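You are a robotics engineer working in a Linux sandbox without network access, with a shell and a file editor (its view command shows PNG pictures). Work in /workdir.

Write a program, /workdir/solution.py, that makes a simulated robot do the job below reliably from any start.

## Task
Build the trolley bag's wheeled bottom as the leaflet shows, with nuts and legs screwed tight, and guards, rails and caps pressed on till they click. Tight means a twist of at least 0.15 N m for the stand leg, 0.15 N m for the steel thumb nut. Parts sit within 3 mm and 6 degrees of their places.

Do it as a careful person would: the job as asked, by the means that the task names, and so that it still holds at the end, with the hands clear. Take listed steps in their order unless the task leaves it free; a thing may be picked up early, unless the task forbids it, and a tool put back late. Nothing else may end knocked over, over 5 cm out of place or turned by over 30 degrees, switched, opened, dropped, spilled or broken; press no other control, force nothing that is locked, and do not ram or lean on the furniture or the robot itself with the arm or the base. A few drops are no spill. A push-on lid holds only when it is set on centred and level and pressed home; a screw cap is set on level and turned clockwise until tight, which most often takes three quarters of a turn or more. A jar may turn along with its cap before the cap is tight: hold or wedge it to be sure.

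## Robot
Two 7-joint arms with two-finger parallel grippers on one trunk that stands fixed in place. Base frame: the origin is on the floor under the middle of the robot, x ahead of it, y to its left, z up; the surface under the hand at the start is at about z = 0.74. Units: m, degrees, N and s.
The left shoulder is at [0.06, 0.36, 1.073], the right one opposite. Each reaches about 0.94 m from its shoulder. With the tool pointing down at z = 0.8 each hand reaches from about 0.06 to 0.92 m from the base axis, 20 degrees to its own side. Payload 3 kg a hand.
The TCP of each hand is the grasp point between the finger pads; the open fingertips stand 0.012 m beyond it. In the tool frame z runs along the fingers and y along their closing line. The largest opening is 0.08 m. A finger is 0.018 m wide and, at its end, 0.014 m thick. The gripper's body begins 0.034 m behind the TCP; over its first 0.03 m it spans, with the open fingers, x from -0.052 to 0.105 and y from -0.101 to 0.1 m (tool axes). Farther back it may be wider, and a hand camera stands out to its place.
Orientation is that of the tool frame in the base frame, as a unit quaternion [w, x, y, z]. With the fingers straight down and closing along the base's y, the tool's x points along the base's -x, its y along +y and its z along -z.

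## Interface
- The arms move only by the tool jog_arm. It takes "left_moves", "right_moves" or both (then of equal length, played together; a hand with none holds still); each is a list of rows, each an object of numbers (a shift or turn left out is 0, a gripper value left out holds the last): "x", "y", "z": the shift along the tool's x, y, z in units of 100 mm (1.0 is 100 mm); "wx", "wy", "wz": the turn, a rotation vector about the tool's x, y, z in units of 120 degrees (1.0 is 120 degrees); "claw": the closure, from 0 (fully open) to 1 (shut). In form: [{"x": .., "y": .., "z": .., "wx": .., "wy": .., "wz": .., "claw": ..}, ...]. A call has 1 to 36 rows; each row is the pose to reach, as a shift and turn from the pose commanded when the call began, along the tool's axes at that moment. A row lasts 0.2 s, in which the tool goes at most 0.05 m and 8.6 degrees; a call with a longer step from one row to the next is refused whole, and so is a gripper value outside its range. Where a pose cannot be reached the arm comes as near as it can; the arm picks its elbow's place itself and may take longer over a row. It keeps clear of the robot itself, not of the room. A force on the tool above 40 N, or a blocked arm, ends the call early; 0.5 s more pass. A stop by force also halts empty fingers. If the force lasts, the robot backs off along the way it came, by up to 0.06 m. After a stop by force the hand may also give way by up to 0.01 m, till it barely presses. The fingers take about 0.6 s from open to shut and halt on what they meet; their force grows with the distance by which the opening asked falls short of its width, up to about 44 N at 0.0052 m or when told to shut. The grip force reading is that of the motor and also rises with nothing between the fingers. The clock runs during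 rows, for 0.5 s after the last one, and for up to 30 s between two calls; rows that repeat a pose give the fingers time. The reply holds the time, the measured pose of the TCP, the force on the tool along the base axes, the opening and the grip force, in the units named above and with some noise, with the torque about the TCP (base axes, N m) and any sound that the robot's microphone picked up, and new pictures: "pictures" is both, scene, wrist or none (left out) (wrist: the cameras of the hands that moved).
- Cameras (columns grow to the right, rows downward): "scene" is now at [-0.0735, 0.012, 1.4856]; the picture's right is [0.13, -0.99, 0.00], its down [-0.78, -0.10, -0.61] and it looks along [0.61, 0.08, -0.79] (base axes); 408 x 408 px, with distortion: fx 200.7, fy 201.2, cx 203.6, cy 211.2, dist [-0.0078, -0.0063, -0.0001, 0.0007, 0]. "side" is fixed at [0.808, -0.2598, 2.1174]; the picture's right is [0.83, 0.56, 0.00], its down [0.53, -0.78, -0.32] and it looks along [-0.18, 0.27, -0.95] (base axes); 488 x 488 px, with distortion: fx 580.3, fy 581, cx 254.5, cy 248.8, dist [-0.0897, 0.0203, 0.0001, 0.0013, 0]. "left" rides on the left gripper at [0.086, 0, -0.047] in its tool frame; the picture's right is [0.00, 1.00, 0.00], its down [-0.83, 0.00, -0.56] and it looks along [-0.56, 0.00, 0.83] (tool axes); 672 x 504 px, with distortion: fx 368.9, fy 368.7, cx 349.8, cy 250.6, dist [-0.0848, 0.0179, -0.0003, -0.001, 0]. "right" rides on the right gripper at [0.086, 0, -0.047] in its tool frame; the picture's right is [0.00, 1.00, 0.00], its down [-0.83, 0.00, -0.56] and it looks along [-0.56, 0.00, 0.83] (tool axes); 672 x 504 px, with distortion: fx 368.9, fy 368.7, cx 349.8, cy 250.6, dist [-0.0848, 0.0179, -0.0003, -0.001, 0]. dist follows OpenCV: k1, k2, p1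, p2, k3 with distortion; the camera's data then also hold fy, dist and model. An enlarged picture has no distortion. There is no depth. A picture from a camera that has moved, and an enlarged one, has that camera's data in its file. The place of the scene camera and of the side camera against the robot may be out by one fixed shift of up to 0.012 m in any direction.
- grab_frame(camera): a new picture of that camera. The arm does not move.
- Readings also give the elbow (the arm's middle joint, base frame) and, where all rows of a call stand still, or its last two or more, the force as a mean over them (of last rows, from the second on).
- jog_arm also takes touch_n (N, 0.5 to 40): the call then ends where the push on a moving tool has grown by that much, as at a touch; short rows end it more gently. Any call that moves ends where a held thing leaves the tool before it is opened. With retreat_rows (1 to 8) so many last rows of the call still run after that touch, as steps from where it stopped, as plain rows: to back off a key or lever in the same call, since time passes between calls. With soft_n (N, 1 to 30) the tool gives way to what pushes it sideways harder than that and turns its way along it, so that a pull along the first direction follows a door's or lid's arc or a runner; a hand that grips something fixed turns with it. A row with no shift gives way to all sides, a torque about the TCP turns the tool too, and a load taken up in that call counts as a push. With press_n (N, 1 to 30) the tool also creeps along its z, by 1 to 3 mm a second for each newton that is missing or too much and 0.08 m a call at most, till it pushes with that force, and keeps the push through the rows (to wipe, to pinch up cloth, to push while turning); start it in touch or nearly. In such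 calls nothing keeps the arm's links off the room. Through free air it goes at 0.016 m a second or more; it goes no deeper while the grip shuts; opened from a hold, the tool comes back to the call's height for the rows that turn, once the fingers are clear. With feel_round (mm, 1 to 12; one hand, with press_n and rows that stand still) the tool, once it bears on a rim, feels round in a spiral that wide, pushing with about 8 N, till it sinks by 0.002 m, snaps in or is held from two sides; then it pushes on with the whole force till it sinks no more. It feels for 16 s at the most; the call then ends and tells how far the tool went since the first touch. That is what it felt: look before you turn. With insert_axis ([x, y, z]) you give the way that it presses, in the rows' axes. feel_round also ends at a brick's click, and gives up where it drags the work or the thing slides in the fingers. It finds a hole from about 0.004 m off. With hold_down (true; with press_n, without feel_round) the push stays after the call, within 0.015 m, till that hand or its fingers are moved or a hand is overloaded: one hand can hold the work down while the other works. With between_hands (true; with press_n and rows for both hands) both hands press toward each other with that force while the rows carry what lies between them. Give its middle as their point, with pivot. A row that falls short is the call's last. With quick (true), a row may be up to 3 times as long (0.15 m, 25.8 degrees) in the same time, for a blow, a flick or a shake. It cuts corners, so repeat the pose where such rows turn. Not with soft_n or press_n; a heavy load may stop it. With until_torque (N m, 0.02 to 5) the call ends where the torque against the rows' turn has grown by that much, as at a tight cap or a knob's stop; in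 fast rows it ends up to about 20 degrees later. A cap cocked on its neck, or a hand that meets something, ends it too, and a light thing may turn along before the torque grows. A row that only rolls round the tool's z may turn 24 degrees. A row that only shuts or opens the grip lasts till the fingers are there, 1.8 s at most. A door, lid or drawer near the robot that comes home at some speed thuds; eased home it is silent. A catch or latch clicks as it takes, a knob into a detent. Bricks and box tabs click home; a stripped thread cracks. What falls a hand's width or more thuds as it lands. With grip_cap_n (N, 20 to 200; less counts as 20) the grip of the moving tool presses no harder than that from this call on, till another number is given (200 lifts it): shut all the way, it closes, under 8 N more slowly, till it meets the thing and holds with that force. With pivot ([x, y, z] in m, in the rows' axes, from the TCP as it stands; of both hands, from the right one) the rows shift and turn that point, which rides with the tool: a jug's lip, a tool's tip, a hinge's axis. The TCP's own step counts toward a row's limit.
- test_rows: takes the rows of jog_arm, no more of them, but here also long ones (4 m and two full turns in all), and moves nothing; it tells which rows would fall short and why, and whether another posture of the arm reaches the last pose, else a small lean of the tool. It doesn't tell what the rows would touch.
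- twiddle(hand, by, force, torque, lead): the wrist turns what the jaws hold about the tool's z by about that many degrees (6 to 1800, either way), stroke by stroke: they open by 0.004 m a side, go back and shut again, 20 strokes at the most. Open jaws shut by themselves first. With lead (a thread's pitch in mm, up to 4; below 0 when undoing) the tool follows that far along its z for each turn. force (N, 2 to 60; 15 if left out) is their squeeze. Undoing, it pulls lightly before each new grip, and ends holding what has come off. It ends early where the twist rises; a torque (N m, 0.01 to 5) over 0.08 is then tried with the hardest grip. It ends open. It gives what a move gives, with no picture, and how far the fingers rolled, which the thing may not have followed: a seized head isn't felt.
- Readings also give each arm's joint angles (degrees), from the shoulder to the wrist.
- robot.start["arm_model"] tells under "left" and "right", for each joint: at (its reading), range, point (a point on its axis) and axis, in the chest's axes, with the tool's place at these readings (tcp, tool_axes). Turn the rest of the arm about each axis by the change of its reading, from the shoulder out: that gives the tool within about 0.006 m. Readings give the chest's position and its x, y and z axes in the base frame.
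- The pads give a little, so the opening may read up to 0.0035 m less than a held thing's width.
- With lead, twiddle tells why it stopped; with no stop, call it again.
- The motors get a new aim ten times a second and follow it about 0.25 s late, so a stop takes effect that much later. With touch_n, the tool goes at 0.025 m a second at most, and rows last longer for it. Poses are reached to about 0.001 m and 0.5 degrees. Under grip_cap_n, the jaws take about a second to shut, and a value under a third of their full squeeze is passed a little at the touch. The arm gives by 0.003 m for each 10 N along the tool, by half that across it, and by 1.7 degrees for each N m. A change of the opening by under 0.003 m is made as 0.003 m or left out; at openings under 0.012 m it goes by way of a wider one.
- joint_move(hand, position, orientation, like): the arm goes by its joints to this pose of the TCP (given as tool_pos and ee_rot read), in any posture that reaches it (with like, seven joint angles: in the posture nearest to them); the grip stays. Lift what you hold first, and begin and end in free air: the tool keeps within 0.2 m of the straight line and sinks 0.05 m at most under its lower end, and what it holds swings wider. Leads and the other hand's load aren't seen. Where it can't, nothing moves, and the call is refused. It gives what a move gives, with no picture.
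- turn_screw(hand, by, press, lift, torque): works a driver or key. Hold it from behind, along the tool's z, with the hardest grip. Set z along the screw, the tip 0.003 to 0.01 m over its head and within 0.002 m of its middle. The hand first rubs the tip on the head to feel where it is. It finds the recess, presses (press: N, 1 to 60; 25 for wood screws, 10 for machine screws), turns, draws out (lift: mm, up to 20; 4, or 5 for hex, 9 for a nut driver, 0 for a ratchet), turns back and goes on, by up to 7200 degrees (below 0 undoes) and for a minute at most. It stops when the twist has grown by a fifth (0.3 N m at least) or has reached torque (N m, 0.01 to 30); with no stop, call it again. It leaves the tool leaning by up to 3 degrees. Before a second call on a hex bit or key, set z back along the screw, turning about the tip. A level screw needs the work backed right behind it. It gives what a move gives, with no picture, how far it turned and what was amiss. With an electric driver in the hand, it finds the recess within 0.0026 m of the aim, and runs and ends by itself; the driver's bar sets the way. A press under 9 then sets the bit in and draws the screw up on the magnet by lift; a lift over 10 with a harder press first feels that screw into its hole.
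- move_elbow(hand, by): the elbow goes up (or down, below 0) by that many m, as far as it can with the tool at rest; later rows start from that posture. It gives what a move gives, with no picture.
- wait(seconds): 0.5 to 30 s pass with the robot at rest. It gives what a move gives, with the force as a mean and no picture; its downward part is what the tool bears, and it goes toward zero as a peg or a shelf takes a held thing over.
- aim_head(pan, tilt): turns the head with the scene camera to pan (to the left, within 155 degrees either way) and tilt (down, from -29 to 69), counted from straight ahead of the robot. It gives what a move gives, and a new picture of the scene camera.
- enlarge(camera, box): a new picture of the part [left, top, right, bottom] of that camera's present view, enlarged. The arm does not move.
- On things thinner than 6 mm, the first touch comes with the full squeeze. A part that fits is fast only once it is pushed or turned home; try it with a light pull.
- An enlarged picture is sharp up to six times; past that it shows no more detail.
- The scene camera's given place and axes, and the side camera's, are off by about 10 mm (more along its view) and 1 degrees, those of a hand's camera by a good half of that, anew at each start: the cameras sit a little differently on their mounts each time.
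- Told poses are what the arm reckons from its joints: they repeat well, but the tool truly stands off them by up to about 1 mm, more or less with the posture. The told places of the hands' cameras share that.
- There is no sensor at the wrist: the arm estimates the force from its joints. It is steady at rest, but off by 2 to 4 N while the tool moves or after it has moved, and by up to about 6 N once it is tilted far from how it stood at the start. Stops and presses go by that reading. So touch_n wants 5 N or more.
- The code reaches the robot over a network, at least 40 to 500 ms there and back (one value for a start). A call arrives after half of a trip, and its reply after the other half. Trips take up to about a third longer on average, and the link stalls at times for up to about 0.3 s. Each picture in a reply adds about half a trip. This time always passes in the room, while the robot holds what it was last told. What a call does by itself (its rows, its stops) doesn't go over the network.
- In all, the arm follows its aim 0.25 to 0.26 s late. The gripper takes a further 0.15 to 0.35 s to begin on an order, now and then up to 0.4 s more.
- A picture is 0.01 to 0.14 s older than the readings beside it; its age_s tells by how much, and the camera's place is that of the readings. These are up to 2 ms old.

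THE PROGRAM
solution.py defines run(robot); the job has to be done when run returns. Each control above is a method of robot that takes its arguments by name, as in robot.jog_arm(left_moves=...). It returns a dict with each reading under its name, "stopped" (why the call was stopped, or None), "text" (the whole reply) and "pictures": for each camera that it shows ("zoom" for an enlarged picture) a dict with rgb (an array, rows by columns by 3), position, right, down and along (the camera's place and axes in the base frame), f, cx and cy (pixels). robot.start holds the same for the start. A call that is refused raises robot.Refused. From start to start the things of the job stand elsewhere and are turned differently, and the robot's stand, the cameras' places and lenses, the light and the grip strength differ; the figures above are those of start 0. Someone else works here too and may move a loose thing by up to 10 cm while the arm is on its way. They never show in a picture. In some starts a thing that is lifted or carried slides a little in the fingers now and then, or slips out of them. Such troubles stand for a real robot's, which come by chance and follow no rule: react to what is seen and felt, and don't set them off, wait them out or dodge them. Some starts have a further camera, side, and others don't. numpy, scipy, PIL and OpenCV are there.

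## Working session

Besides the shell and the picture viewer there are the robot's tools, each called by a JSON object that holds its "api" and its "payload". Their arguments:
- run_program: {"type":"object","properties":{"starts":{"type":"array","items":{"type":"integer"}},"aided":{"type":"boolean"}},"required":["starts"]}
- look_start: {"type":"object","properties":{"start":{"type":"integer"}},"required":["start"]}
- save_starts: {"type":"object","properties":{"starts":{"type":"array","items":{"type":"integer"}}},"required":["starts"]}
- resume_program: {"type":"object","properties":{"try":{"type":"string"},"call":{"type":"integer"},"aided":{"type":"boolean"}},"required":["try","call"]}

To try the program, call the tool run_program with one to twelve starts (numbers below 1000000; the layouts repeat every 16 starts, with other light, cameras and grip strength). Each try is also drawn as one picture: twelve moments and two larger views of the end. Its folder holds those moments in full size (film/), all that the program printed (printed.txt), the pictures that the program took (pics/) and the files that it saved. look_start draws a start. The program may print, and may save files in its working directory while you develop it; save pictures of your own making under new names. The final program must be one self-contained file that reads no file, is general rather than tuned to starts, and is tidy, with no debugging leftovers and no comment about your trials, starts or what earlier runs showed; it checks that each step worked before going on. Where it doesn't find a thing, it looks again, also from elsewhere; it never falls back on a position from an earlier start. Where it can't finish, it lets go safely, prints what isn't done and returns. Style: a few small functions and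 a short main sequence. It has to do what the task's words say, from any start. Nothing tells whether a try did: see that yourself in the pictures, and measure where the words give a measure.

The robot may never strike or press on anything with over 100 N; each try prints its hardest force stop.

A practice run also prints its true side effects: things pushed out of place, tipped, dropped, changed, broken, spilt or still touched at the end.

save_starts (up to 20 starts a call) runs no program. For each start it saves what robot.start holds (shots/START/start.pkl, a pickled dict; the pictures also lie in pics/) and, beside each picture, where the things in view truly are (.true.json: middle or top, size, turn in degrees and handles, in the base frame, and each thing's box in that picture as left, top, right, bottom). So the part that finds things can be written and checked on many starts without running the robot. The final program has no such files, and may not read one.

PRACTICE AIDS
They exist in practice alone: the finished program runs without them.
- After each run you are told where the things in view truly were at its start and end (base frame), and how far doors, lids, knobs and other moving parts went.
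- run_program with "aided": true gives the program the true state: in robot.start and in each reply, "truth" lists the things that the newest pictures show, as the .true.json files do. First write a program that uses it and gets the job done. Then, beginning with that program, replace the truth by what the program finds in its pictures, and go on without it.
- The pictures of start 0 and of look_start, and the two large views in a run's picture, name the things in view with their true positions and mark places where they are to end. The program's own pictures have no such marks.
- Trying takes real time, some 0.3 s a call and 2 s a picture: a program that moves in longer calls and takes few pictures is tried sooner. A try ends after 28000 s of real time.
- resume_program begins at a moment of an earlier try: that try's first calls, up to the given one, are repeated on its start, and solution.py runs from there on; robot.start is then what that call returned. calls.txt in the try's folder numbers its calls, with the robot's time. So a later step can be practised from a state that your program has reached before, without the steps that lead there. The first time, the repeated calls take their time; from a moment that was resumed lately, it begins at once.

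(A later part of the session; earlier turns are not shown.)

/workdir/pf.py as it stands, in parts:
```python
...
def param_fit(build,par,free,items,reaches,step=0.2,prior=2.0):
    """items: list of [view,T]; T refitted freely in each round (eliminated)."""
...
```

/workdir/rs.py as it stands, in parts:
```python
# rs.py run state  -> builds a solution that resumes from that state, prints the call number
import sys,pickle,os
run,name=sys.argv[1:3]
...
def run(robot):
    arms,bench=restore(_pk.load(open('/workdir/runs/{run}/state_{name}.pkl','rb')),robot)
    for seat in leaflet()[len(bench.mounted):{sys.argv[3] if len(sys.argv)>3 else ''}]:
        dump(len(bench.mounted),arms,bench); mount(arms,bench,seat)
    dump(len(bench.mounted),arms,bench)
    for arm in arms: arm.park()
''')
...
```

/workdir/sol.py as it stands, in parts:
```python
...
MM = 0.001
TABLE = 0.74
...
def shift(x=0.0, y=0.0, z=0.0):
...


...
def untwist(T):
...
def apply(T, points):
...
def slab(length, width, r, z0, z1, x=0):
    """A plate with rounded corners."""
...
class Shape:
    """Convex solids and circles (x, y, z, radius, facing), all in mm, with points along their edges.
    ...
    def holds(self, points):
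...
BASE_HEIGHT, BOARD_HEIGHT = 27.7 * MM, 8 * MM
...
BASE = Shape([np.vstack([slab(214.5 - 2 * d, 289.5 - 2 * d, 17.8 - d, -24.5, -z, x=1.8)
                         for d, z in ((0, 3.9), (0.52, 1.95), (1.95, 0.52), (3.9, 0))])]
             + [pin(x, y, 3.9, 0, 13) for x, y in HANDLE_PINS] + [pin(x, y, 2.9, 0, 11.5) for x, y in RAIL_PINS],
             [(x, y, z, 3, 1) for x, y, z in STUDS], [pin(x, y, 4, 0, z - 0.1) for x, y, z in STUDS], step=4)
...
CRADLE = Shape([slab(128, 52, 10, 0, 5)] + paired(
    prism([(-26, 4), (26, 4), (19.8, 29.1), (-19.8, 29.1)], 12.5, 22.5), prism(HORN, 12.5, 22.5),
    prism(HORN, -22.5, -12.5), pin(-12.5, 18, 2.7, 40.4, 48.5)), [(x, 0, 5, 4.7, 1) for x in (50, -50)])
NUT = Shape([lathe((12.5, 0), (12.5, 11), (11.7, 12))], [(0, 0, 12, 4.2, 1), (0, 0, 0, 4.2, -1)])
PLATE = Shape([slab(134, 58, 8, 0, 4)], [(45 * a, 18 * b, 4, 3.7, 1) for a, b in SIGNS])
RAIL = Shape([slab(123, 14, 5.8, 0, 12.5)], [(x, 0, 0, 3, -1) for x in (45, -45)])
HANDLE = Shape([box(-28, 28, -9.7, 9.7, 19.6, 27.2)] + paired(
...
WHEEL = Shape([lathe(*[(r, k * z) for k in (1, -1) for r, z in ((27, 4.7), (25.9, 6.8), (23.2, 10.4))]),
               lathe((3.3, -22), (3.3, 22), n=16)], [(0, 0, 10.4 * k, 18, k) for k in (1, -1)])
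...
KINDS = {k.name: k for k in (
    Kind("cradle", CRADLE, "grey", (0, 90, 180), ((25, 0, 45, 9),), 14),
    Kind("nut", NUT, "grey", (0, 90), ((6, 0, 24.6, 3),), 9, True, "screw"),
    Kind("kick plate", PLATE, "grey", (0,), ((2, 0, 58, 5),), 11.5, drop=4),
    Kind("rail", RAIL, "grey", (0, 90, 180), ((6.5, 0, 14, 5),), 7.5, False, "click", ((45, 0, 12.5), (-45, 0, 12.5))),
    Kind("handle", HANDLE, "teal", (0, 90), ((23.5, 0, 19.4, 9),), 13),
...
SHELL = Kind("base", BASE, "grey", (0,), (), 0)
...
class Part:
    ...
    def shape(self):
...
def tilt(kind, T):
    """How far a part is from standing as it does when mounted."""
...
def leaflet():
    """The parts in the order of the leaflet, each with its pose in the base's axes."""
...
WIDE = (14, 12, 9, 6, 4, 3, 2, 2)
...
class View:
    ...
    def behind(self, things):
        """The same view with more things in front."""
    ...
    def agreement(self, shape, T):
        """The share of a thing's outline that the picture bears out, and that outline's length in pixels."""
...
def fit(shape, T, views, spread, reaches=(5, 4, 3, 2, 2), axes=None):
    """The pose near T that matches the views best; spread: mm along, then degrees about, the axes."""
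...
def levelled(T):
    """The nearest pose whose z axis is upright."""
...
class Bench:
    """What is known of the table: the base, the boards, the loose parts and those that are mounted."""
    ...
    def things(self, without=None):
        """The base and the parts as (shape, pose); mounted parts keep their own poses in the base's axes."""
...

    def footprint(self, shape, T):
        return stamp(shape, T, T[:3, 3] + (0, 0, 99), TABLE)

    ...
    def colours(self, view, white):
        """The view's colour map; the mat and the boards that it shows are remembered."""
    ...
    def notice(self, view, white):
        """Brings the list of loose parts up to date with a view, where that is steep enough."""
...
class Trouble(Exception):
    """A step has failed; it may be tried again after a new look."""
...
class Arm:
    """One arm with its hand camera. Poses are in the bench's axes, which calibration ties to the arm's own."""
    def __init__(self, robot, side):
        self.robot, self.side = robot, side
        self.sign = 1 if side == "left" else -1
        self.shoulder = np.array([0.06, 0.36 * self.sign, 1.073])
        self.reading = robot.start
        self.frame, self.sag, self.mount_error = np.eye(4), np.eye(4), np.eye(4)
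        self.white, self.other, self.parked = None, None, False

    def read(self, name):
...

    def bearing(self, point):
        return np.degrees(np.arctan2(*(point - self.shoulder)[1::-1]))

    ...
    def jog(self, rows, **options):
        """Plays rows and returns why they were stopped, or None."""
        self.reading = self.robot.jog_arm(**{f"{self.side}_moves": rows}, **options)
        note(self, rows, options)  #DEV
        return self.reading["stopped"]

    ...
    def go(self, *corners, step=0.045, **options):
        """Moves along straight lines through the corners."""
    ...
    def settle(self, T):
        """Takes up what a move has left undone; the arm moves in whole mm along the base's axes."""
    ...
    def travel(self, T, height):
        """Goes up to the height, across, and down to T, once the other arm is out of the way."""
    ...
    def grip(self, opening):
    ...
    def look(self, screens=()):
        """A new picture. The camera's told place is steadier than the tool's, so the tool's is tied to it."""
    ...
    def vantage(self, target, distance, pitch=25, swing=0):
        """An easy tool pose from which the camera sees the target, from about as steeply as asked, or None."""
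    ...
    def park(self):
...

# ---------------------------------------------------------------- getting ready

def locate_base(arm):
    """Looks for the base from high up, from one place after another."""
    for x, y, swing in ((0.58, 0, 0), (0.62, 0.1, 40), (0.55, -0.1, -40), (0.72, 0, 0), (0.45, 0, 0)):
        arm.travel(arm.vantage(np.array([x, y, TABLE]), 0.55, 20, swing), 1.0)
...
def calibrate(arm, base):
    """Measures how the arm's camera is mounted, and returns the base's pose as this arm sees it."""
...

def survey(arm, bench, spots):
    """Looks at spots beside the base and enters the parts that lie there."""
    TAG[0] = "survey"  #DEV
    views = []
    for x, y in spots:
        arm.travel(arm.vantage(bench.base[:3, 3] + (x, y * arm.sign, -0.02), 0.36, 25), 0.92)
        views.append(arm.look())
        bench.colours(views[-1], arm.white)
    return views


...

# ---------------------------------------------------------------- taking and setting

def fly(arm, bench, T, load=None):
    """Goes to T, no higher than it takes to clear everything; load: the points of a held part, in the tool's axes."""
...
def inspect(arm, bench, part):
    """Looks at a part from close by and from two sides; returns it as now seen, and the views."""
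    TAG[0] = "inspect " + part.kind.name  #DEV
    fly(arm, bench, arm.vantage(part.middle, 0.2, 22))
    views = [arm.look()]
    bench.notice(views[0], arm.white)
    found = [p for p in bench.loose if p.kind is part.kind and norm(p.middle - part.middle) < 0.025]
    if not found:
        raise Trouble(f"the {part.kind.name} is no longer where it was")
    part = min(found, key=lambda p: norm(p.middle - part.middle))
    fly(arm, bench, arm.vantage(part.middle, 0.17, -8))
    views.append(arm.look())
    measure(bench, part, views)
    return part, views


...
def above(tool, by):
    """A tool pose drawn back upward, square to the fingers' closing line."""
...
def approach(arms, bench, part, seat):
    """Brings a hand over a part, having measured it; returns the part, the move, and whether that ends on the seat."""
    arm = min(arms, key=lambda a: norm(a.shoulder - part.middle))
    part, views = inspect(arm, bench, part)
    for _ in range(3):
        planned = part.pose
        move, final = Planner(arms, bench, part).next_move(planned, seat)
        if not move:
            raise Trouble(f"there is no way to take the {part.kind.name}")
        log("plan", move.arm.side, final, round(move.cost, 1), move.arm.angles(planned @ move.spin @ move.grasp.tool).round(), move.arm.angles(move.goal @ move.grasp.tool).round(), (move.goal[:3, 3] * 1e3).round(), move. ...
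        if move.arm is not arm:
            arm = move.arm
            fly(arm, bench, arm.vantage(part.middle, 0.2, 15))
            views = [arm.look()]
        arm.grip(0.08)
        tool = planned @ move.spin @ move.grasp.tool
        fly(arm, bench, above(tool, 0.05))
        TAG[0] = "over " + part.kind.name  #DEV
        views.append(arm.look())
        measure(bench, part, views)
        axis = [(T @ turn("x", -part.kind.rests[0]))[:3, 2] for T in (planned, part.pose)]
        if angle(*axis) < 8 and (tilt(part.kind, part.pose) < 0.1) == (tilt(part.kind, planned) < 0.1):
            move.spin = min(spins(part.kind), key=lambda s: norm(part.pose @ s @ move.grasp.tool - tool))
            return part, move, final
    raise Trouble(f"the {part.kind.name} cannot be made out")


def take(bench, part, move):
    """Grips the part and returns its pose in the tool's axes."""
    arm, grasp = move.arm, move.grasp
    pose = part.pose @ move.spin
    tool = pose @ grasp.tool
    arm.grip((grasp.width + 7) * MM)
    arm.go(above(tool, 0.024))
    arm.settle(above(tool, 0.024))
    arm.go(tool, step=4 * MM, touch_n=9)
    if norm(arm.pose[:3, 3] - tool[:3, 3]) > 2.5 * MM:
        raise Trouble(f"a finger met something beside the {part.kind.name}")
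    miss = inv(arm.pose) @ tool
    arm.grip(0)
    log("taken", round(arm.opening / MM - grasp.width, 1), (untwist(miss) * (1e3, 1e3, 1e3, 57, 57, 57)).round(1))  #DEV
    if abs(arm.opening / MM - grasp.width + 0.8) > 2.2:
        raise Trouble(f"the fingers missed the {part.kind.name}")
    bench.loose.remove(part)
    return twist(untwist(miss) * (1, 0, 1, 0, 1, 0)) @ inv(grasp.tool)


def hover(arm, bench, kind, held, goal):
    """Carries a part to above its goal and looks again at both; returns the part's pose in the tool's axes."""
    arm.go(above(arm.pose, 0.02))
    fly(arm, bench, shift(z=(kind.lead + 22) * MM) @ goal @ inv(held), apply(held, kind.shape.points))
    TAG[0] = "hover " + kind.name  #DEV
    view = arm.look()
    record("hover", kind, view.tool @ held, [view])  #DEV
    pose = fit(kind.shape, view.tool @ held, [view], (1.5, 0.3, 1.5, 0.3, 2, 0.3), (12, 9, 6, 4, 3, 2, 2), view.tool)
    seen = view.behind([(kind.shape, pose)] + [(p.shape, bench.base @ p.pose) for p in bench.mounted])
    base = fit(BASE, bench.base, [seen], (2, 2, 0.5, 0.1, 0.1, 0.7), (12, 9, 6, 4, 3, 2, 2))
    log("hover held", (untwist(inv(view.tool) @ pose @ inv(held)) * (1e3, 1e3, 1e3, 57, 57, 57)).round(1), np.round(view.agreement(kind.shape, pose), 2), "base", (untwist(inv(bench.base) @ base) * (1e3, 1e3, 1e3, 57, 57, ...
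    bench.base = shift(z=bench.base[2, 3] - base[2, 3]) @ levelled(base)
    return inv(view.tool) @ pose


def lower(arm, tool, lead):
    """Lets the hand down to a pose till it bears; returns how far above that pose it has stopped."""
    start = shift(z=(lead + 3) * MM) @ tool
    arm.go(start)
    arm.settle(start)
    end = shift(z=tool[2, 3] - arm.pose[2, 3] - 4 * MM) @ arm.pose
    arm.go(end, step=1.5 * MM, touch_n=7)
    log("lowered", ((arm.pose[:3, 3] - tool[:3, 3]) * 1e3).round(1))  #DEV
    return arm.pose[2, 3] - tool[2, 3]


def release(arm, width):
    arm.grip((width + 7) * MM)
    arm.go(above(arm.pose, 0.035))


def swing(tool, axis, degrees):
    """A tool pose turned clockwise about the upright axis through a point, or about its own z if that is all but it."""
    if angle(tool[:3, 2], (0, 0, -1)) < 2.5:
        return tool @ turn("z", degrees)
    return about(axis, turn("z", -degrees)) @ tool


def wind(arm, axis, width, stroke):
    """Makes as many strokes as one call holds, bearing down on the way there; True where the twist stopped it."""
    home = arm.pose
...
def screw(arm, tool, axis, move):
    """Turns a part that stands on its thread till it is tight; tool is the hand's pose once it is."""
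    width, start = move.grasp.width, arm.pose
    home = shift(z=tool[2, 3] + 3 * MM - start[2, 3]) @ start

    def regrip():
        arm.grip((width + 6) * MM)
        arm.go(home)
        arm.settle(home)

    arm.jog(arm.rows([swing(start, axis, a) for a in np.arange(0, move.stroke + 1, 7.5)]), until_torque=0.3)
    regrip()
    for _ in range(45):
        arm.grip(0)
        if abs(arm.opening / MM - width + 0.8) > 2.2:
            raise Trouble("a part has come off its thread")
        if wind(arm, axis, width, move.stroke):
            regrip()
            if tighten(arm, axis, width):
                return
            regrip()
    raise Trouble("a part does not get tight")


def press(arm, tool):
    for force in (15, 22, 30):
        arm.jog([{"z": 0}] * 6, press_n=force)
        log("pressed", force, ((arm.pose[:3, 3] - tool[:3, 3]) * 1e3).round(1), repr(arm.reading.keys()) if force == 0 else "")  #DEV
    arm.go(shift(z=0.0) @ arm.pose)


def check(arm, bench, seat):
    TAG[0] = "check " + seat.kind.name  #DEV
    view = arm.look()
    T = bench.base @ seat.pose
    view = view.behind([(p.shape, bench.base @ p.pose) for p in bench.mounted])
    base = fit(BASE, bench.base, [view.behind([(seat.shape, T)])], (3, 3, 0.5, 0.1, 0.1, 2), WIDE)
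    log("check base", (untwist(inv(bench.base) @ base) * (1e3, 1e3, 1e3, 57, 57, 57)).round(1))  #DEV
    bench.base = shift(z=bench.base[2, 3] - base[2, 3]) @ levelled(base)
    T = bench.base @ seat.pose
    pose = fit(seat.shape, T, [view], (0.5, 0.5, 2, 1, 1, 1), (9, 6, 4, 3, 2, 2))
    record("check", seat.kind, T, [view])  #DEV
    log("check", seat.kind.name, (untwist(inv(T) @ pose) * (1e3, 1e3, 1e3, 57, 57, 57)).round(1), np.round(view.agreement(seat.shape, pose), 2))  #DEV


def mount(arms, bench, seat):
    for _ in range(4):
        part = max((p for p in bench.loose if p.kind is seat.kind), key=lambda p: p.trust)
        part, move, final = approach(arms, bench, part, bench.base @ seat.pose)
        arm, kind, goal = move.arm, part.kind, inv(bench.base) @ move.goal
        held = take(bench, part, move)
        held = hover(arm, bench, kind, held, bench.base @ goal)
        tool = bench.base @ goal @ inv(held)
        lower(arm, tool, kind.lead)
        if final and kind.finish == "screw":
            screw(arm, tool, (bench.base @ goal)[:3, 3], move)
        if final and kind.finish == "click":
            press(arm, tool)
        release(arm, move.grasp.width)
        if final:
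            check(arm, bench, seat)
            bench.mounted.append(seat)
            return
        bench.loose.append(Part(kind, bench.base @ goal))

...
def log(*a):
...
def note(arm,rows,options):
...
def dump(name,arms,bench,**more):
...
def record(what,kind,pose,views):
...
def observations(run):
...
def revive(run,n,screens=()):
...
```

View /workdir/v/a.png

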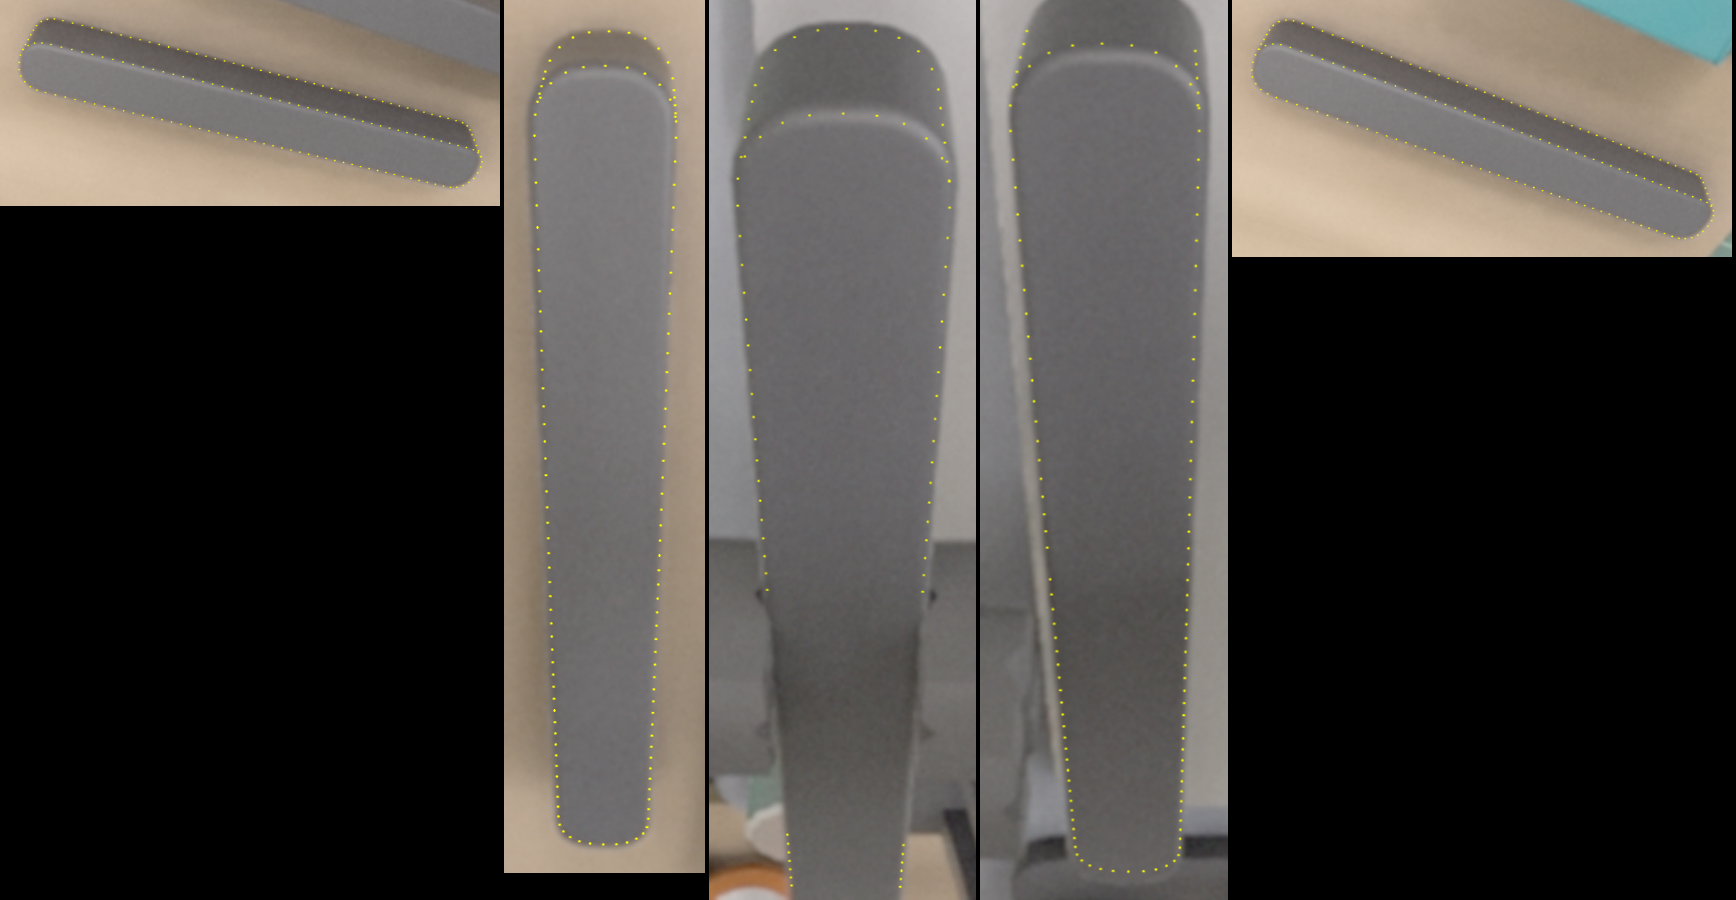

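```bash
cd /workdir && cat > t21.py <<'E'
from pf import *
R='017_start0'
obs=[o for o in observations(R) if o[1]=='rail']
def V(o,k=None): return [revive(R,n,s) for n,s in o[3] if n!=13]
for c0 in (0.6,1.0):
  def build(p): return Shape([np.vstack([slab(p['L'],p['W'],p['r'],0,p['H']-p['c']),slab(p['L']-2*p['c'],p['W']-2*p['c'],p['r']-p['c'],0,p['H'])])])
  S=(3,3,3,3,3,3)
  items=[[V(obs[1]),obs[1][2],S],[V(obs[4]),obs[4][2],S],[V(obs[2]),obs[2][2],(3,.5,3,1,1,1)],[V(obs[3]),obs[3][2],(3,3,3,1,1,1)]]
  par=param_fit(build,dict(L=123,W=14.3,r=6,H=13,c=c0),['L','W','r','H','c'],items,(8,6,4,3,3,2,2))
  for it,o in zip(items,(obs[1],obs[4],obs[2],obs[3])): print((it[1][:3,3]*1e3).round(1),(untwist(inv(o[2])@it[1])*(1e3,1e3,1e3,57,57,57)).round(1),[round(v.agreement(build(par),it[1])[0],2) for v in it[0]])
E
python3 t21.py
```

```text
rms 1.11 L=123.27 W=14.72 r=5.73 H=12.58 c=0.14
rms 0.59 L=123.25 W=14.74 r=5.56 H=12.36 c=0.03
rms 0.46 L=123.26 W=14.70 r=5.48 H=12.25 c=0.01
rms 0.40 L=123.29 W=14.66 r=5.45 H=12.26 c=0.01
rms 0.40 L=123.29 W=14.64 r=5.45 H=12.31 c=0.01
rms 0.34 L=123.34 W=14.62 r=5.48 H=12.30 c=0.01
rms 0.34 L=123.36 W=14.59 r=5.47 H=12.32 c=0.00
[ 616.9 -162.5  748.2] [ 0.1 -0.4 -0.3 -0.9  0.   0.1] [0.76, 0.91, 0.79]
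[ 575.1 -132.7  749.7] [ 0.2 -0.  -0.   1.   0.4 -0.3] [0.7, 0.89]
[654.5 120.5 801.9] [-0.5  0.1 -0.2  0.3  0.8 -0.1] [0.85]
[656.  124.9 773.1] [ 0.3  0.   1.4  0.1 -0.3 -0.4] [0.87]
rms 1.40 L=123.29 W=14.71 r=5.72 H=12.66 c=0.25
rms 0.64 L=123.26 W=14.73 r=5.57 H=12.39 c=0.05
rms 0.46 L=123.24 W=14.68 r=5.43 H=12.28 c=0.01
rms 0.40 L=123.27 W=14.65 r=5.43 H=12.30 c=0.01
rms 0.40 L=123.28 W=14.63 r=5.42 H=12.32 c=0.01
rms 0.34 L=123.32 W=14.61 r=5.44 H=12.32 c=0.01
rms 0.34 L=123.34 W=14.59 r=5.44 H=12.34 c=0.01
[ 616.9 -162.5  748.1] [ 0.2 -0.5 -0.3 -1.   0.   0.1] [0.75, 0.91, 0.79]
[ 575.1 -132.7  749.7] [ 0.2 -0.  -0.   0.9  0.4 -0.3] [0.7, 0.89]
[654.5 120.5 801.9] [-0.5  0.1 -0.2  0.3  0.8 -0.1] [0.84]
[656.  124.9 773.1] [ 0.3  0.   1.4  0.1 -0.3 -0.4] [0.87]
```

```bash
cd /workdir && python3 - <<'E'
import re
p='src/b_parts.py'; s=open(p).read()
s=s.replace("slab(123, 14, 5.8, 0, 12.5)","slab(123.3, 14.65, 5.5, 0, 12.3)").replace('((6.5, 0, 14, 5),), 7.5, False, "click", ((45, 0, 12.5), (-45, 0, 12.5))','((6.5, 0, 14.7, 5),), 7.5, False, "click", ((45, 0, 12.3), (-45, 0, 12.3))')
open(p,'w').write(s)

p='src/d_motion.py'; s=open(p).read()
s=s.replace("self.white, self.other, self.parked = None, None, False","self.white, self.other, self.parked, self.clicked = None, None, False, False")
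s=s.replace("""        note(self, rows, options)  #DEV
""","""        self.clicked |= any(sound in self.reading["text"].partition("heard")[2] for sound in ("snap", "click"))
        note(self, rows, options)  #DEV
""")
open(p,'w').write(s)

p='src/f_job.py'; s=open(p).read()
a=s.index("def survey(arm"); b=s.index("# ---------------------------------------------------------------- taking")
s=s[:a]+'''def survey(arm, bench, attempt=0):
    """Views of the bench on the arm's side; each attempt looks from other places."""
    TAG[0] = "survey"  #DEV
    views = []
    offset = 0.025 * min(attempt, 3) * np.array([np.cos(2.4 * attempt), np.sin(2.4 * attempt)])
    spots = [(0.1, 0.02), (0.09, 0.3), (-0.1, 0.3)] + [(-0.12, 0.05)] * (attempt > 0) + [(0, 0.5)] * (attempt > 1)
    arm.grip(0.08)
    for x, y in spots + offset:
        arm.travel(arm.vantage(bench.base[:3, 3] + (x, y * arm.sign, -0.02), 0.36, 25), 0.92)
        views.append(arm.look())
        bench.colours(views[-1], arm.white)
    return views


def get_ready(arms):
    """Calibrates both cameras on the base and takes stock of the bench."""
    bench, views = None, []
    for arm in arms:
        base = calibrate(arm, bench and bench.base)
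        bench = bench or Bench(shift(z=TABLE + BASE_HEIGHT - base[2, 3]) @ levelled(base))
        arm.frame = shift(*(bench.base - base)[:3, 3].clip(-6 * MM, 6 * MM))
        views += [(view, arm.white) for view in survey(arm, bench)]
    for view, white in views:
        bench.notice(view, white)
    log([(p.kind.name, round(p.trust, 2), round(tilt(p.kind, p.pose))) for p in bench.loose])  #DEV
    return bench


def look_again(arms, bench, attempt):
    """Finds the base and the loose parts anew."""
    arm = min(arms, key=lambda a: a.parked)
    arm.grip(0.08)
    for _ in range(2):
        TAG[0] = "base again"  #DEV
        arm.travel(arm.vantage(bench.base[:3, 3], 0.3, 25), 0.92)
        if bench.follow_base(arm.look()):
            break
        bench.base = locate_base(arm)
    for arm in (arm, arm.other):
        for view in survey(arm, bench, attempt):
            bench.notice(view, arm.white)
    log([(p.kind.name, round(p.trust, 2), round(tilt(p.kind, p.pose))) for p in bench.loose])  #DEV


'''+s[b:]
s=s.replace('''    fly(arm, bench, arm.vantage(part.middle, 0.2, 22))
''','''    fly(arm, bench, arm.vantage(part.middle, 0.2, 22))
    arm.grip(0.08)
''').replace('''            views = [arm.look()]
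        arm.grip(0.08)
''','''            arm.grip(0.08)
            views = [arm.look()]
''')
s=s.replace('''    if norm(arm.pose[:3, 3] - tool[:3, 3]) > 2.5 * MM:
        raise''','''    if norm(arm.pose[:3, 3] - tool[:3, 3]) > 2.5 * MM:
        arm.go(above(tool, 0.024))
        raise''')
s=s.replace('''    if abs(arm.opening / MM - grasp.width + 0.8) > 2.2:
        raise Trouble(f"the fingers missed''','''    if not arm.holds(grasp.width):
        raise Trouble(f"the fingers missed''').replace("if abs(arm.opening / MM - width + 0.8) > 2.2:","if not arm.holds(width):")
a=s.index("def hover("); b=s.index("def swing(")
s=s[:a]+'''def hover(arm, bench, kind, held, goal):
    """Carries a part to above its goal, given in the base's axes, and looks again at both.

    Returns the part's pose in the tool's axes, and where it has to go.
    """
    arm.go(above(arm.pose, 0.02))
    fly(arm, bench, shift(z=(kind.lead + 22) * MM) @ bench.base @ goal @ inv(held), apply(held, kind.shape.points))
    TAG[0] = "hover " + kind.name  #DEV
    view = arm.look()
    record("hover", kind, view.tool @ held, [view])  #DEV
    pose = fit(kind.shape, view.tool @ held, [view], (1.5, 0.3, 1.5, 0.3, 2, 0.3), WIDE, view.tool)
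    log("hover held", (untwist(inv(view.tool) @ pose @ inv(held)) * (1e3, 1e3, 1e3, 57, 57, 57)).round(1), np.round(view.agreement(kind.shape, pose), 2))  #DEV
    if view.agreement(kind.shape, pose)[0] < 0.4:
        raise Trouble(f"the {kind.name} has slipped in the fingers")
    view = view.behind([(kind.shape, pose)])
    if not bench.follow_base(view):
        raise Trouble("the base has moved")
    goal = bench.base @ goal
    for cradle in (bench.base @ p.pose for p in bench.mounted if p.shape is CRADLE):
        if norm((cradle - goal)[:2, 3]) < 5 * MM:
            seen = view.behind([(s, T) for s, T in bench.things() if s in (NUT, WHEEL)])
            record("host", KINDS["cradle"], cradle, [seen])  #DEV
            host = fit(CRADLE, cradle, [seen], (0.5, 0.5, 0.2, 0.05, 0.05, 0.5))
            log("host", (untwist(inv(cradle) @ host) * (1e3, 1e3, 1e3, 57, 57, 57)).round(1), np.round(seen.agreement(CRADLE, host), 2))  #DEV
            goal = host @ inv(cradle) @ goal
    return inv(view.tool) @ pose, goal


def lower(arm, tool, lead):
    """Lets the hand down to a pose, from lead mm above it, till it bears."""
    start = shift(z=(lead + 3) * MM) @ tool
    arm.go(start)
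    arm.settle(start)
    arm.go(shift(z=tool[2, 3] - arm.pose[2, 3] - 4 * MM) @ arm.pose, step=1.5 * MM, touch_n=7)
    log("lowered", ((arm.pose[:3, 3] - tool[:3, 3]) * 1e3).round(1))  #DEV


def push(arm, force, **options):
    """Pushes straight down for a moment."""
    arm.jog([{"z": 0}] * 6, press_n=force, insert_axis=(-arm.pose[2, :3]).tolist(), **options)


def set_on(arm, bench, kind, held, goal, play):
    """Lowers a held part to within play mm of its goal, feeling for the pins where it has to.

    Returns the hand's pose with the part at the goal, and the goal.
    """
    for _ in range(3):
        held, place = hover(arm, bench, kind, held, goal)
        tool = place @ inv(held)
        lower(arm, tool, kind.lead)
        if arm.pose[2, 3] - tool[2, 3] > play * MM and kind.finish != "screw":
            push(arm, 12, feel_round=3)
            log("felt", ((arm.pose[:3, 3] - tool[:3, 3]) * 1e3).round(1))  #DEV
        if arm.pose[2, 3] - tool[2, 3] <= play * MM:
            return tool, place
    raise Trouble(f"the {kind.name} does not go down to its place")


def put_back(arm, bench, part, tool):
    """Sets a held part down where the hand, at this pose, took it."""
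    arm.go(above(arm.pose, 0.02))
    fly(arm, bench, shift(z=0.03) @ tool, apply(inv(tool) @ part.pose, part.shape.points))
    lower(arm, tool, 12)
    bench.loose.append(part)


def release(arm):
    arm.grip(arm.opening + 7.5 * MM)
    clear = above(arm.pose, 0.035)
    arm.go(clear)
    if arm.pose[2, 3] < clear[2, 3] - 3 * MM:
        arm.go(clear)


# ---------------------------------------------------------------- fastening

'''+s[b:]
a=s.index("def press(")
s=s[:a]+'''def press(arm, tool):
    """Presses a held part down, harder and harder, till it clicks."""
    for force in (15, 22, 30):
        if not arm.clicked:
            push(arm, force)
            log("pressed", force, arm.clicked, ((arm.pose[:3, 3] - tool[:3, 3]) * 1e3).round(1))  #DEV
    if not arm.clicked:
        raise Trouble("a part does not click home")


def check(arm, bench, seat):
    """Looks at a part that has been let go; it counts as mounted only where it is seen on its seat."""
    TAG[0] = "check " + seat.kind.name  #DEV
    view = arm.look()
    bench.follow_base(view.behind([(seat.shape, bench.base @ seat.pose)]))
    view, place = view.behind(bench.things()[:1 + len(bench.mounted)]), bench.base @ seat.pose
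    pose = fit(seat.shape, place, [view], (0.3, 0.3, 2, 0.5, 0.5, 0.5), WIDE)
    record("check", seat.kind, place, [view])  #DEV
    log("check", seat.kind.name, (untwist(inv(place) @ pose) * (1e3, 1e3, 1e3, 57, 57, 57)).round(1), np.round(view.agreement(seat.shape, pose), 2))  #DEV
    if view.agreement(seat.shape, pose)[0] < 0.35 or norm((pose - place)[:3, 3]) > 3 * MM:
        bench.loose.append(Part(seat.kind, pose))
        raise Trouble(f"the {seat.kind.name} does not sit in its place")
    bench.mounted.append(seat)


# ---------------------------------------------------------------- the job

def transfer(bench, part, move, final):
    """Carries out a move, fastens the part if that ends on its seat, and lets go; returns the part's pose."""
    arm, kind, goal = move.arm, part.kind, inv(bench.base) @ move.goal
    play = {"screw": kind.lead + 2, "click": 4.5}.get(final and kind.finish, 2.5 + kind.drop)
    try:
        held = take(bench, part, move)
        origin, arm.clicked = arm.pose, False
        try:
            tool, place = set_on(arm, bench, kind, held, goal, play)
        except Trouble:
            if arm.opening > 4 * MM:
                put_back(arm, bench, part, origin)
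            raise
        if final and kind.finish == "screw":
            screw(arm, tool, place[:3, 3], move)
        if final and kind.finish == "click":
            press(arm, tool)
    finally:
        release(arm)
    return place


def mount(arms, bench, seat, attempt):
    """Brings a part to its seat, by way of other places where it has to be turned over or passed on."""
    alike = sorted((p for p in bench.loose if p.kind is seat.kind), key=lambda p: -p.trust)
    if not alike:
        raise Trouble(f"no {seat.kind.name} is to be seen")
    part = alike[attempt % len(alike)]
    for _ in range(4):
        part, move, final = approach(arms, bench, part, bench.base @ seat.pose)
        pose = transfer(bench, part, move, final)
        if final:
            return check(move.arm, bench, seat)
        part = Part(part.kind, pose)
        bench.loose.append(part)
    raise Trouble(f"the {seat.kind.name} does not stay upright")


def persist(arms, bench, seat):
    """Mounts a part, looking round and beginning again where a step fails."""
    for attempt in range(ATTEMPTS):
        try:
            if attempt:
                look_again(arms, bench, attempt)
            return mount(arms, bench, seat, attempt)
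        except Trouble as trouble:
            print(f"{seat.kind.name}: {trouble}")
            log("TROUBLE", seat.kind.name, trouble)  #DEV
    return log("GIVING UP")  #DEV
    raise Trouble(f"gave up on a {seat.kind.name}")


def run(robot):
    arms = [Arm(robot, "right"), Arm(robot, "left")]
    arms[0].other, arms[1].other = arms[::-1]
    todo = leaflet()
    try:
        bench = get_ready(arms)
        while todo:
            dump(20 - len(todo), arms, bench)  #DEV
            persist(arms, bench, todo[0])
            todo.pop(0)
    except (Trouble, robot.Refused) as trouble:
        print(f"Stopped: {trouble}. Not mounted: {', '.join(seat.kind.name for seat in todo)}.")
    for arm in arms:
        arm.park()
'''
s=s.replace("# ---------------------------------------------------------------- getting ready\n","# ---------------------------------------------------------------- getting ready\n\nATTEMPTS = 3\n\n")
open(p,'w').write(s)

p='src/d_motion.py'; s=open(p).read()
s=s.replace('''    def bearing(self''','''    def holds(self, width):
        """Whether the shut fingers stand as on a thing of this width in mm."""
        return abs(self.opening / MM - width + 0.8) < 2.2

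    def bearing(self''')
open(p,'w').write(s)

p='src/c_vision.py'; s=open(p).read()
s=s.replace('''    def footprint(self''','''    def follow_base(self, view):
        """Measures the base's pose again, since it lies loose; False where the view does not bear it out."""
        view = view.behind(self.things()[1:1 + len(self.mounted)])
        base = fit(BASE, self.base, [view], (2, 2, 0.5, 0.1, 0.1, 1), WIDE)
        log("base", (untwist(inv(self.base) @ base) * (1e3, 1e3, 1e3, 57, 57, 57)).round(1), np.round(view.agreement(BASE, base), 2))  #DEV
        record("base", SHELL, self.base, [view])  #DEV
        share, length = view.agreement(BASE, base)
        if share > 0.4:
            self.base = shift(z=TABLE + BASE_HEIGHT - base[2, 3]) @ levelled(base)
        return share > 0.4 or length < 60

    def footprint(self''')
open(p,'w').write(s)

p='rs.py'; s=open(p).read()
s=s.replace("""    for seat in leaflet()[len(bench.mounted):{sys.argv[3] if len(sys.argv)>3 else ''}]:
        dump(len(bench.mounted),arms,bench); mount(arms,bench,seat)
    dump(len(bench.mounted),arms,bench)""","""    for k,seat in list(enumerate(leaflet()))[{name}:{sys.argv[3] if len(sys.argv)>3 else ''}]:
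        dump(k,arms,bench); persist(arms,bench,seat)
    dump(k+1,arms,bench)""")
open(p,'w').write(s)
E
python3 build.py && python3 -c "
from sol import *
print(len(leaflet()))"; python3 -m pyflakes sol.py 2>/dev/null | head
```

```text
20
```

{"api": "run_program", "payload": {"starts": [0,6,8,13]}}

```text
start 0: the program ran to its end; ended at 1873 s after 885 calls; force stops 0; side effects: none; picture: runs/018_start0/film.png
truly, at the start (base frame, m): wheel cradle middle [0.665, 0.508, 0.772], turned -90.0 degrees; trolley wheel middle [0.69, 0.332, 0.776], turned 11.0 degrees; red leg collar middle [0.439, 0.572, 0.744], turned -5.0 degrees; wheel cradle middle [0.665, 0.42, 0.772], turned -90.0 degrees; trolley wheel middle [0.6, 0.332, 0.776], turned 11.0 degrees; red leg collar middle [0.415, 0.386, 0.752], turned -107.0 degrees; kick plate middle [0.695, -0.135, 0.758], turned -90.0 degrees; teal grab handle middle [0.519, -0.135, 0.762], turned -90.0 degrees; steel thumb nut middle [0.712, -0.265, 0.754], turned -11.0 degrees; steel thumb nut middle [0.426, -0.203, 0.754], turned -157.0 degrees; steel thumb nut middle [0.508, -0.315, 0.746], turned -44.0 degrees; steel thumb nut middle [0.424, -0.248, 0.754], turned -40.0 degrees; red wheel guard middle [0.532, 0.508, 0.752], turned -90.0 degrees; red wheel guard middle [0.532, 0.42, 0.752], turned -90.0 degrees; stand leg middle [0.521, 0.306, 0.762], turned -109.0 degrees; stand leg middle [0.447, 0.332, 0.774], turned 90.0 degrees
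truly, at the end (base frame, m): wheel cradle middle [0.597, 0.01, 0.792], turned -96.0 degrees; trolley wheel middle [0.617, 0.225, 0.802], turned -6.0 degrees; red leg collar middle [0.484, 0.022, 0.772], turned -112.0 degrees; wheel cradle middle [0.618, 0.226, 0.792], turned -96.0 degrees; trolley wheel middle [0.596, 0.01, 0.802], turned -6.0 degrees; red leg collar middle [0.504, 0.237, 0.772], turned -111.0 degrees; kick plate middle [0.632, 0.117, 0.77], turned -96.0 degrees; teal grab handle middle [0.512, 0.127, 0.782], turned -96.0 degrees; steel thumb nut middle [0.568, 0.231, 0.779], turned 12.0 degrees; steel thumb nut middle [0.646, 0.006, 0.779], turned -158.0 degrees; steel thumb nut middle [0.547, 0.016, 0.779], turned -148.0 degrees; steel thumb nut middle [0.667, 0.221, 0.779], turned 29.0 degrees; red wheel guard middle [0.597, 0.01, 0.814], turned -96.0 degrees; red wheel guard middle [0.618, 0.226, 0.814], turned -96.0 degrees; stand leg middle [0.518, 0.307, 0.761], turned 171.0 degrees; stand leg middle [0.505, 0.237, 0.803], turned 135.0 degrees
nut: the base has moved
leg: there is no way to take the leg
leg: there is no way to take the leg
leg: there is no way to take the leg
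leg: there is no way to take the leg

start 6: the program ran to its end; ended at 2011 s after 1006 calls; force stops 0; side effects: none; picture: runs/018_start6/film.png
truly, at the start (base frame, m): wheel cradle middle [0.815, 0.508, 0.772], turned -90.0 degrees; trolley wheel middle [0.84, 0.332, 0.776], turned 2.0 degrees; red leg collar middle [0.567, 0.479, 0.752], turned 1.0 degrees; wheel cradle middle [0.885, 0.436, 0.772], turned -97.0 degrees; trolley wheel middle [0.75, 0.332, 0.776], turned 3.0 degrees; red leg collar middle [0.581, 0.583, 0.744], turned -133.0 degrees; kick plate middle [0.845, -0.135, 0.758], turned -90.0 degrees; teal grab handle middle [0.669, -0.135, 0.762], turned -90.0 degrees; steel thumb nut middle [0.85, -0.291, 0.752], turned -178.0 degrees; steel thumb nut middle [0.661, -0.318, 0.746], turned 97.0 degrees; steel thumb nut middle [0.572, -0.268, 0.754], turned 28.0 degrees; steel thumb nut middle [0.629, -0.255, 0.754], turned 90.0 degrees; red wheel guard middle [0.689, 0.531, 0.752], turned 22.0 degrees; red wheel guard middle [0.682, 0.42, 0.752], turned -90.0 degrees; stand leg middle [0.757, 0.427, 0.762], turned -72.0 degrees; stand leg middle [0.616, 0.342, 0.762], turned -55.0 degrees
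truly, at the end (base frame, m): wheel cradle middle [0.765, 0.014, 0.792], turned -91.0 degrees; trolley wheel middle [0.767, 0.23, 0.802], turned 0.0 degrees; red leg collar middle [0.656, 0.232, 0.772], turned -29.0 degrees; wheel cradle middle [0.768, 0.23, 0.792], turned -90.0 degrees; trolley wheel middle [0.765, 0.014, 0.802], turned -1.0 degrees; red leg collar middle [0.653, 0.015, 0.772], turned 160.0 degrees; kick plate middle [0.845, -0.135, 0.758], turned -90.0 degrees; teal grab handle middle [0.672, 0.123, 0.782], turned -90.0 degrees; steel thumb nut middle [0.85, -0.29, 0.752], turned -178.0 degrees; steel thumb nut middle [0.715, 0.015, 0.779], turned 46.0 degrees; steel thumb nut middle [0.818, 0.23, 0.779], turned 78.0 degrees; steel thumb nut middle [0.718, 0.231, 0.779], turned 156.0 degrees; red wheel guard middle [0.765, 0.014, 0.814], turned 89.0 degrees; red wheel guard middle [0.768, 0.23, 0.814], turned -91.0 degrees; stand leg middle [0.754, 0.426, 0.761], turned -153.0 degrees; stand leg middle [0.615, 0.341, 0.762], turned -125.0 degrees
nut: there is no way to take the nut
nut: there is no way to take the nut
nut: the nut has moved
kick plate: there is no way to take the kick plate
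kick plate: there is no way to take the kick plate
kick plate: there is no way to take the kick plate
rail: there is no way to take the rail
rail: there is no way to take the rail
rail: the rail has moved
rail: there is no way to take the rail
collar: the left arm was stopped on its way
leg: there is no way to take the leg
leg: there is no way to take the leg
leg: there is no way to take the leg
leg: there is no way to take the leg
leg: there is no way to take the leg
leg: there is no way to take the leg

start 8: the program ran to its end; ended at 2096 s after 1203 calls; force stops 6, the hardest at 45 N; side effects: none; picture: runs/018_start8/film.png
truly, at the start (base frame, m): wheel cradle middle [0.753, 0.502, 0.772], turned 136.0 degrees; trolley wheel middle [0.74, 0.282, 0.776], turned 7.0 degrees; red leg collar middle [0.509, 0.363, 0.752], turned -105.0 degrees; wheel cradle middle [0.715, 0.37, 0.772], turned -90.0 degrees; trolley wheel middle [0.65, 0.282, 0.776], turned 7.0 degrees; red leg collar middle [0.52, 0.533, 0.744], turned -147.0 degrees; kick plate middle [0.745, -0.185, 0.758], turned -90.0 degrees; teal grab handle middle [0.569, -0.185, 0.762], turned -90.0 degrees; steel thumb nut middle [0.719, -0.359, 0.746], turned -140.0 degrees; steel thumb nut middle [0.475, -0.279, 0.754], turned -117.0 degrees; steel thumb nut middle [0.651, -0.36, 0.746], turned 16.0 degrees; steel thumb nut middle [0.729, -0.296, 0.754], turned 94.0 degrees; red wheel guard middle [0.582, 0.458, 0.752], turned -90.0 degrees; red wheel guard middle [0.582, 0.37, 0.752], turned -90.0 degrees; stand leg middle [0.553, 0.307, 0.762], turned -59.0 degrees; stand leg middle [0.485, 0.292, 0.762], turned -70.0 degrees
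truly, at the end (base frame, m): wheel cradle middle [0.669, -0.04, 0.792], turned 90.0 degrees; trolley wheel middle [0.67, -0.04, 0.802], turned -180.0 degrees; red leg collar middle [0.557, 0.177, 0.772], turned -123.0 degrees; wheel cradle middle [0.67, 0.176, 0.792], turned -90.0 degrees; trolley wheel middle [0.67, 0.177, 0.802], turned -180.0 degrees; red leg collar middle [0.557, -0.039, 0.772], turned 120.0 degrees; kick plate middle [0.695, 0.068, 0.77], turned -90.0 degrees; teal grab handle middle [0.575, 0.069, 0.782], turned -90.0 degrees; steel thumb nut middle [0.72, 0.176, 0.779], turned -132.0 degrees; steel thumb nut middle [0.719, -0.04, 0.779], turned -160.0 degrees; steel thumb nut middle [0.586, -0.07, 0.774], turned -57.0 degrees; steel thumb nut middle [0.62, 0.176, 0.785], turned -157.0 degrees; red wheel guard middle [0.669, -0.04, 0.814], turned -90.0 degrees; red wheel guard middle [0.67, 0.176, 0.814], turned -90.0 degrees; stand leg middle [0.555, 0.308, 0.761], turned 21.0 degrees; stand leg middle [0.486, 0.292, 0.762], turned 0.0 degrees
nut: the nut does not sit in its place
nut: the nut does not go down to its place
nut: the nut does not go down to its place
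nut: the nut has moved
nut: the nut has moved
nut: a part has come off its thread
nut: the nut has moved
cap: there is no way to take the cap
cap: there is no way to take the cap
cap: there is no way to take the cap
leg: there is no way to take the leg
leg: there is no way to take the leg
leg: there is no way to take the leg
leg: there is no way to take the leg
leg: there is no way to take the leg
leg: there is no way to take the leg
wheel: the wheel does not sit in its place

start 13: the program ran to its end; ended at 2488 s after 1124 calls; force stops 1, the hardest at 40 N; side effects: none; picture: runs/018_start13/film.png
truly, at the start (base frame, m): wheel cradle middle [0.715, 0.358, 0.772], turned -90.0 degrees; trolley wheel middle [0.74, 0.182, 0.776], turned 9.0 degrees; red leg collar middle [0.508, 0.318, 0.752], turned -5.0 degrees; wheel cradle middle [0.715, 0.27, 0.772], turned -90.0 degrees; trolley wheel middle [0.65, 0.182, 0.776], turned 8.0 degrees; red leg collar middle [0.478, 0.21, 0.752], turned 119.0 degrees; kick plate middle [0.745, -0.285, 0.758], turned -90.0 degrees; teal grab handle middle [0.569, -0.285, 0.762], turned -90.0 degrees; steel thumb nut middle [0.685, -0.4, 0.754], turned -113.0 degrees; steel thumb nut middle [0.757, -0.408, 0.754], turned 169.0 degrees; steel thumb nut middle [0.469, -0.367, 0.754], turned 168.0 degrees; steel thumb nut middle [0.689, -0.449, 0.746], turned -145.0 degrees; red wheel guard middle [0.582, 0.358, 0.752], turned -90.0 degrees; red wheel guard middle [0.582, 0.27, 0.752], turned -90.0 degrees; stand leg middle [0.589, 0.198, 0.762], turned -73.0 degrees; stand leg middle [0.534, 0.204, 0.762], turned 112.0 degrees
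truly, at the end (base frame, m): wheel cradle middle [0.667, -0.132, 0.792], turned -93.0 degrees; trolley wheel middle [0.68, 0.084, 0.802], turned 177.0 degrees; red leg collar middle [0.567, 0.091, 0.772], turned -2.0 degrees; wheel cradle middle [0.679, 0.084, 0.792], turned -93.0 degrees; trolley wheel middle [0.65, 0.182, 0.776], turned 0.0 degrees; red leg collar middle [0.556, -0.126, 0.772], turned 92.0 degrees; kick plate middle [0.698, -0.025, 0.77], turned -93.0 degrees; teal grab handle middle [0.579, -0.018, 0.782], turned -93.0 degrees; steel thumb nut middle [0.718, -0.134, 0.779], turned -157.0 degrees; steel thumb nut middle [0.618, -0.129, 0.779], turned -167.0 degrees; steel thumb nut middle [0.729, 0.081, 0.779], turned -179.0 degrees; steel thumb nut middle [0.629, 0.087, 0.779], turned 151.0 degrees; red wheel guard middle [0.667, -0.132, 0.814], turned -93.0 degrees; red wheel guard middle [0.679, 0.084, 0.814], turned -93.0 degrees; stand leg middle [0.588, 0.203, 0.762], turned 43.0 degrees; stand leg middle [0.567, 0.09, 0.803], turned -47.0 degrees
nut: a part has come off its thread
nut: the base has moved
nut: the nut is no longer where it was
rail: there is no way to take the rail
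rail: the right arm was stopped on its way
rail: there is no way to take the rail
cap: the cap has moved
cap: there is no way to take the cap
cap: there is no way to take the cap
cap: there is no way to take the cap
leg: there is no way to take the leg
leg: there is no way to take the leg
leg: the leg has moved
wheel: the wheel has moved
wheel: the wheel has moved
wheel: the wheel has moved
```

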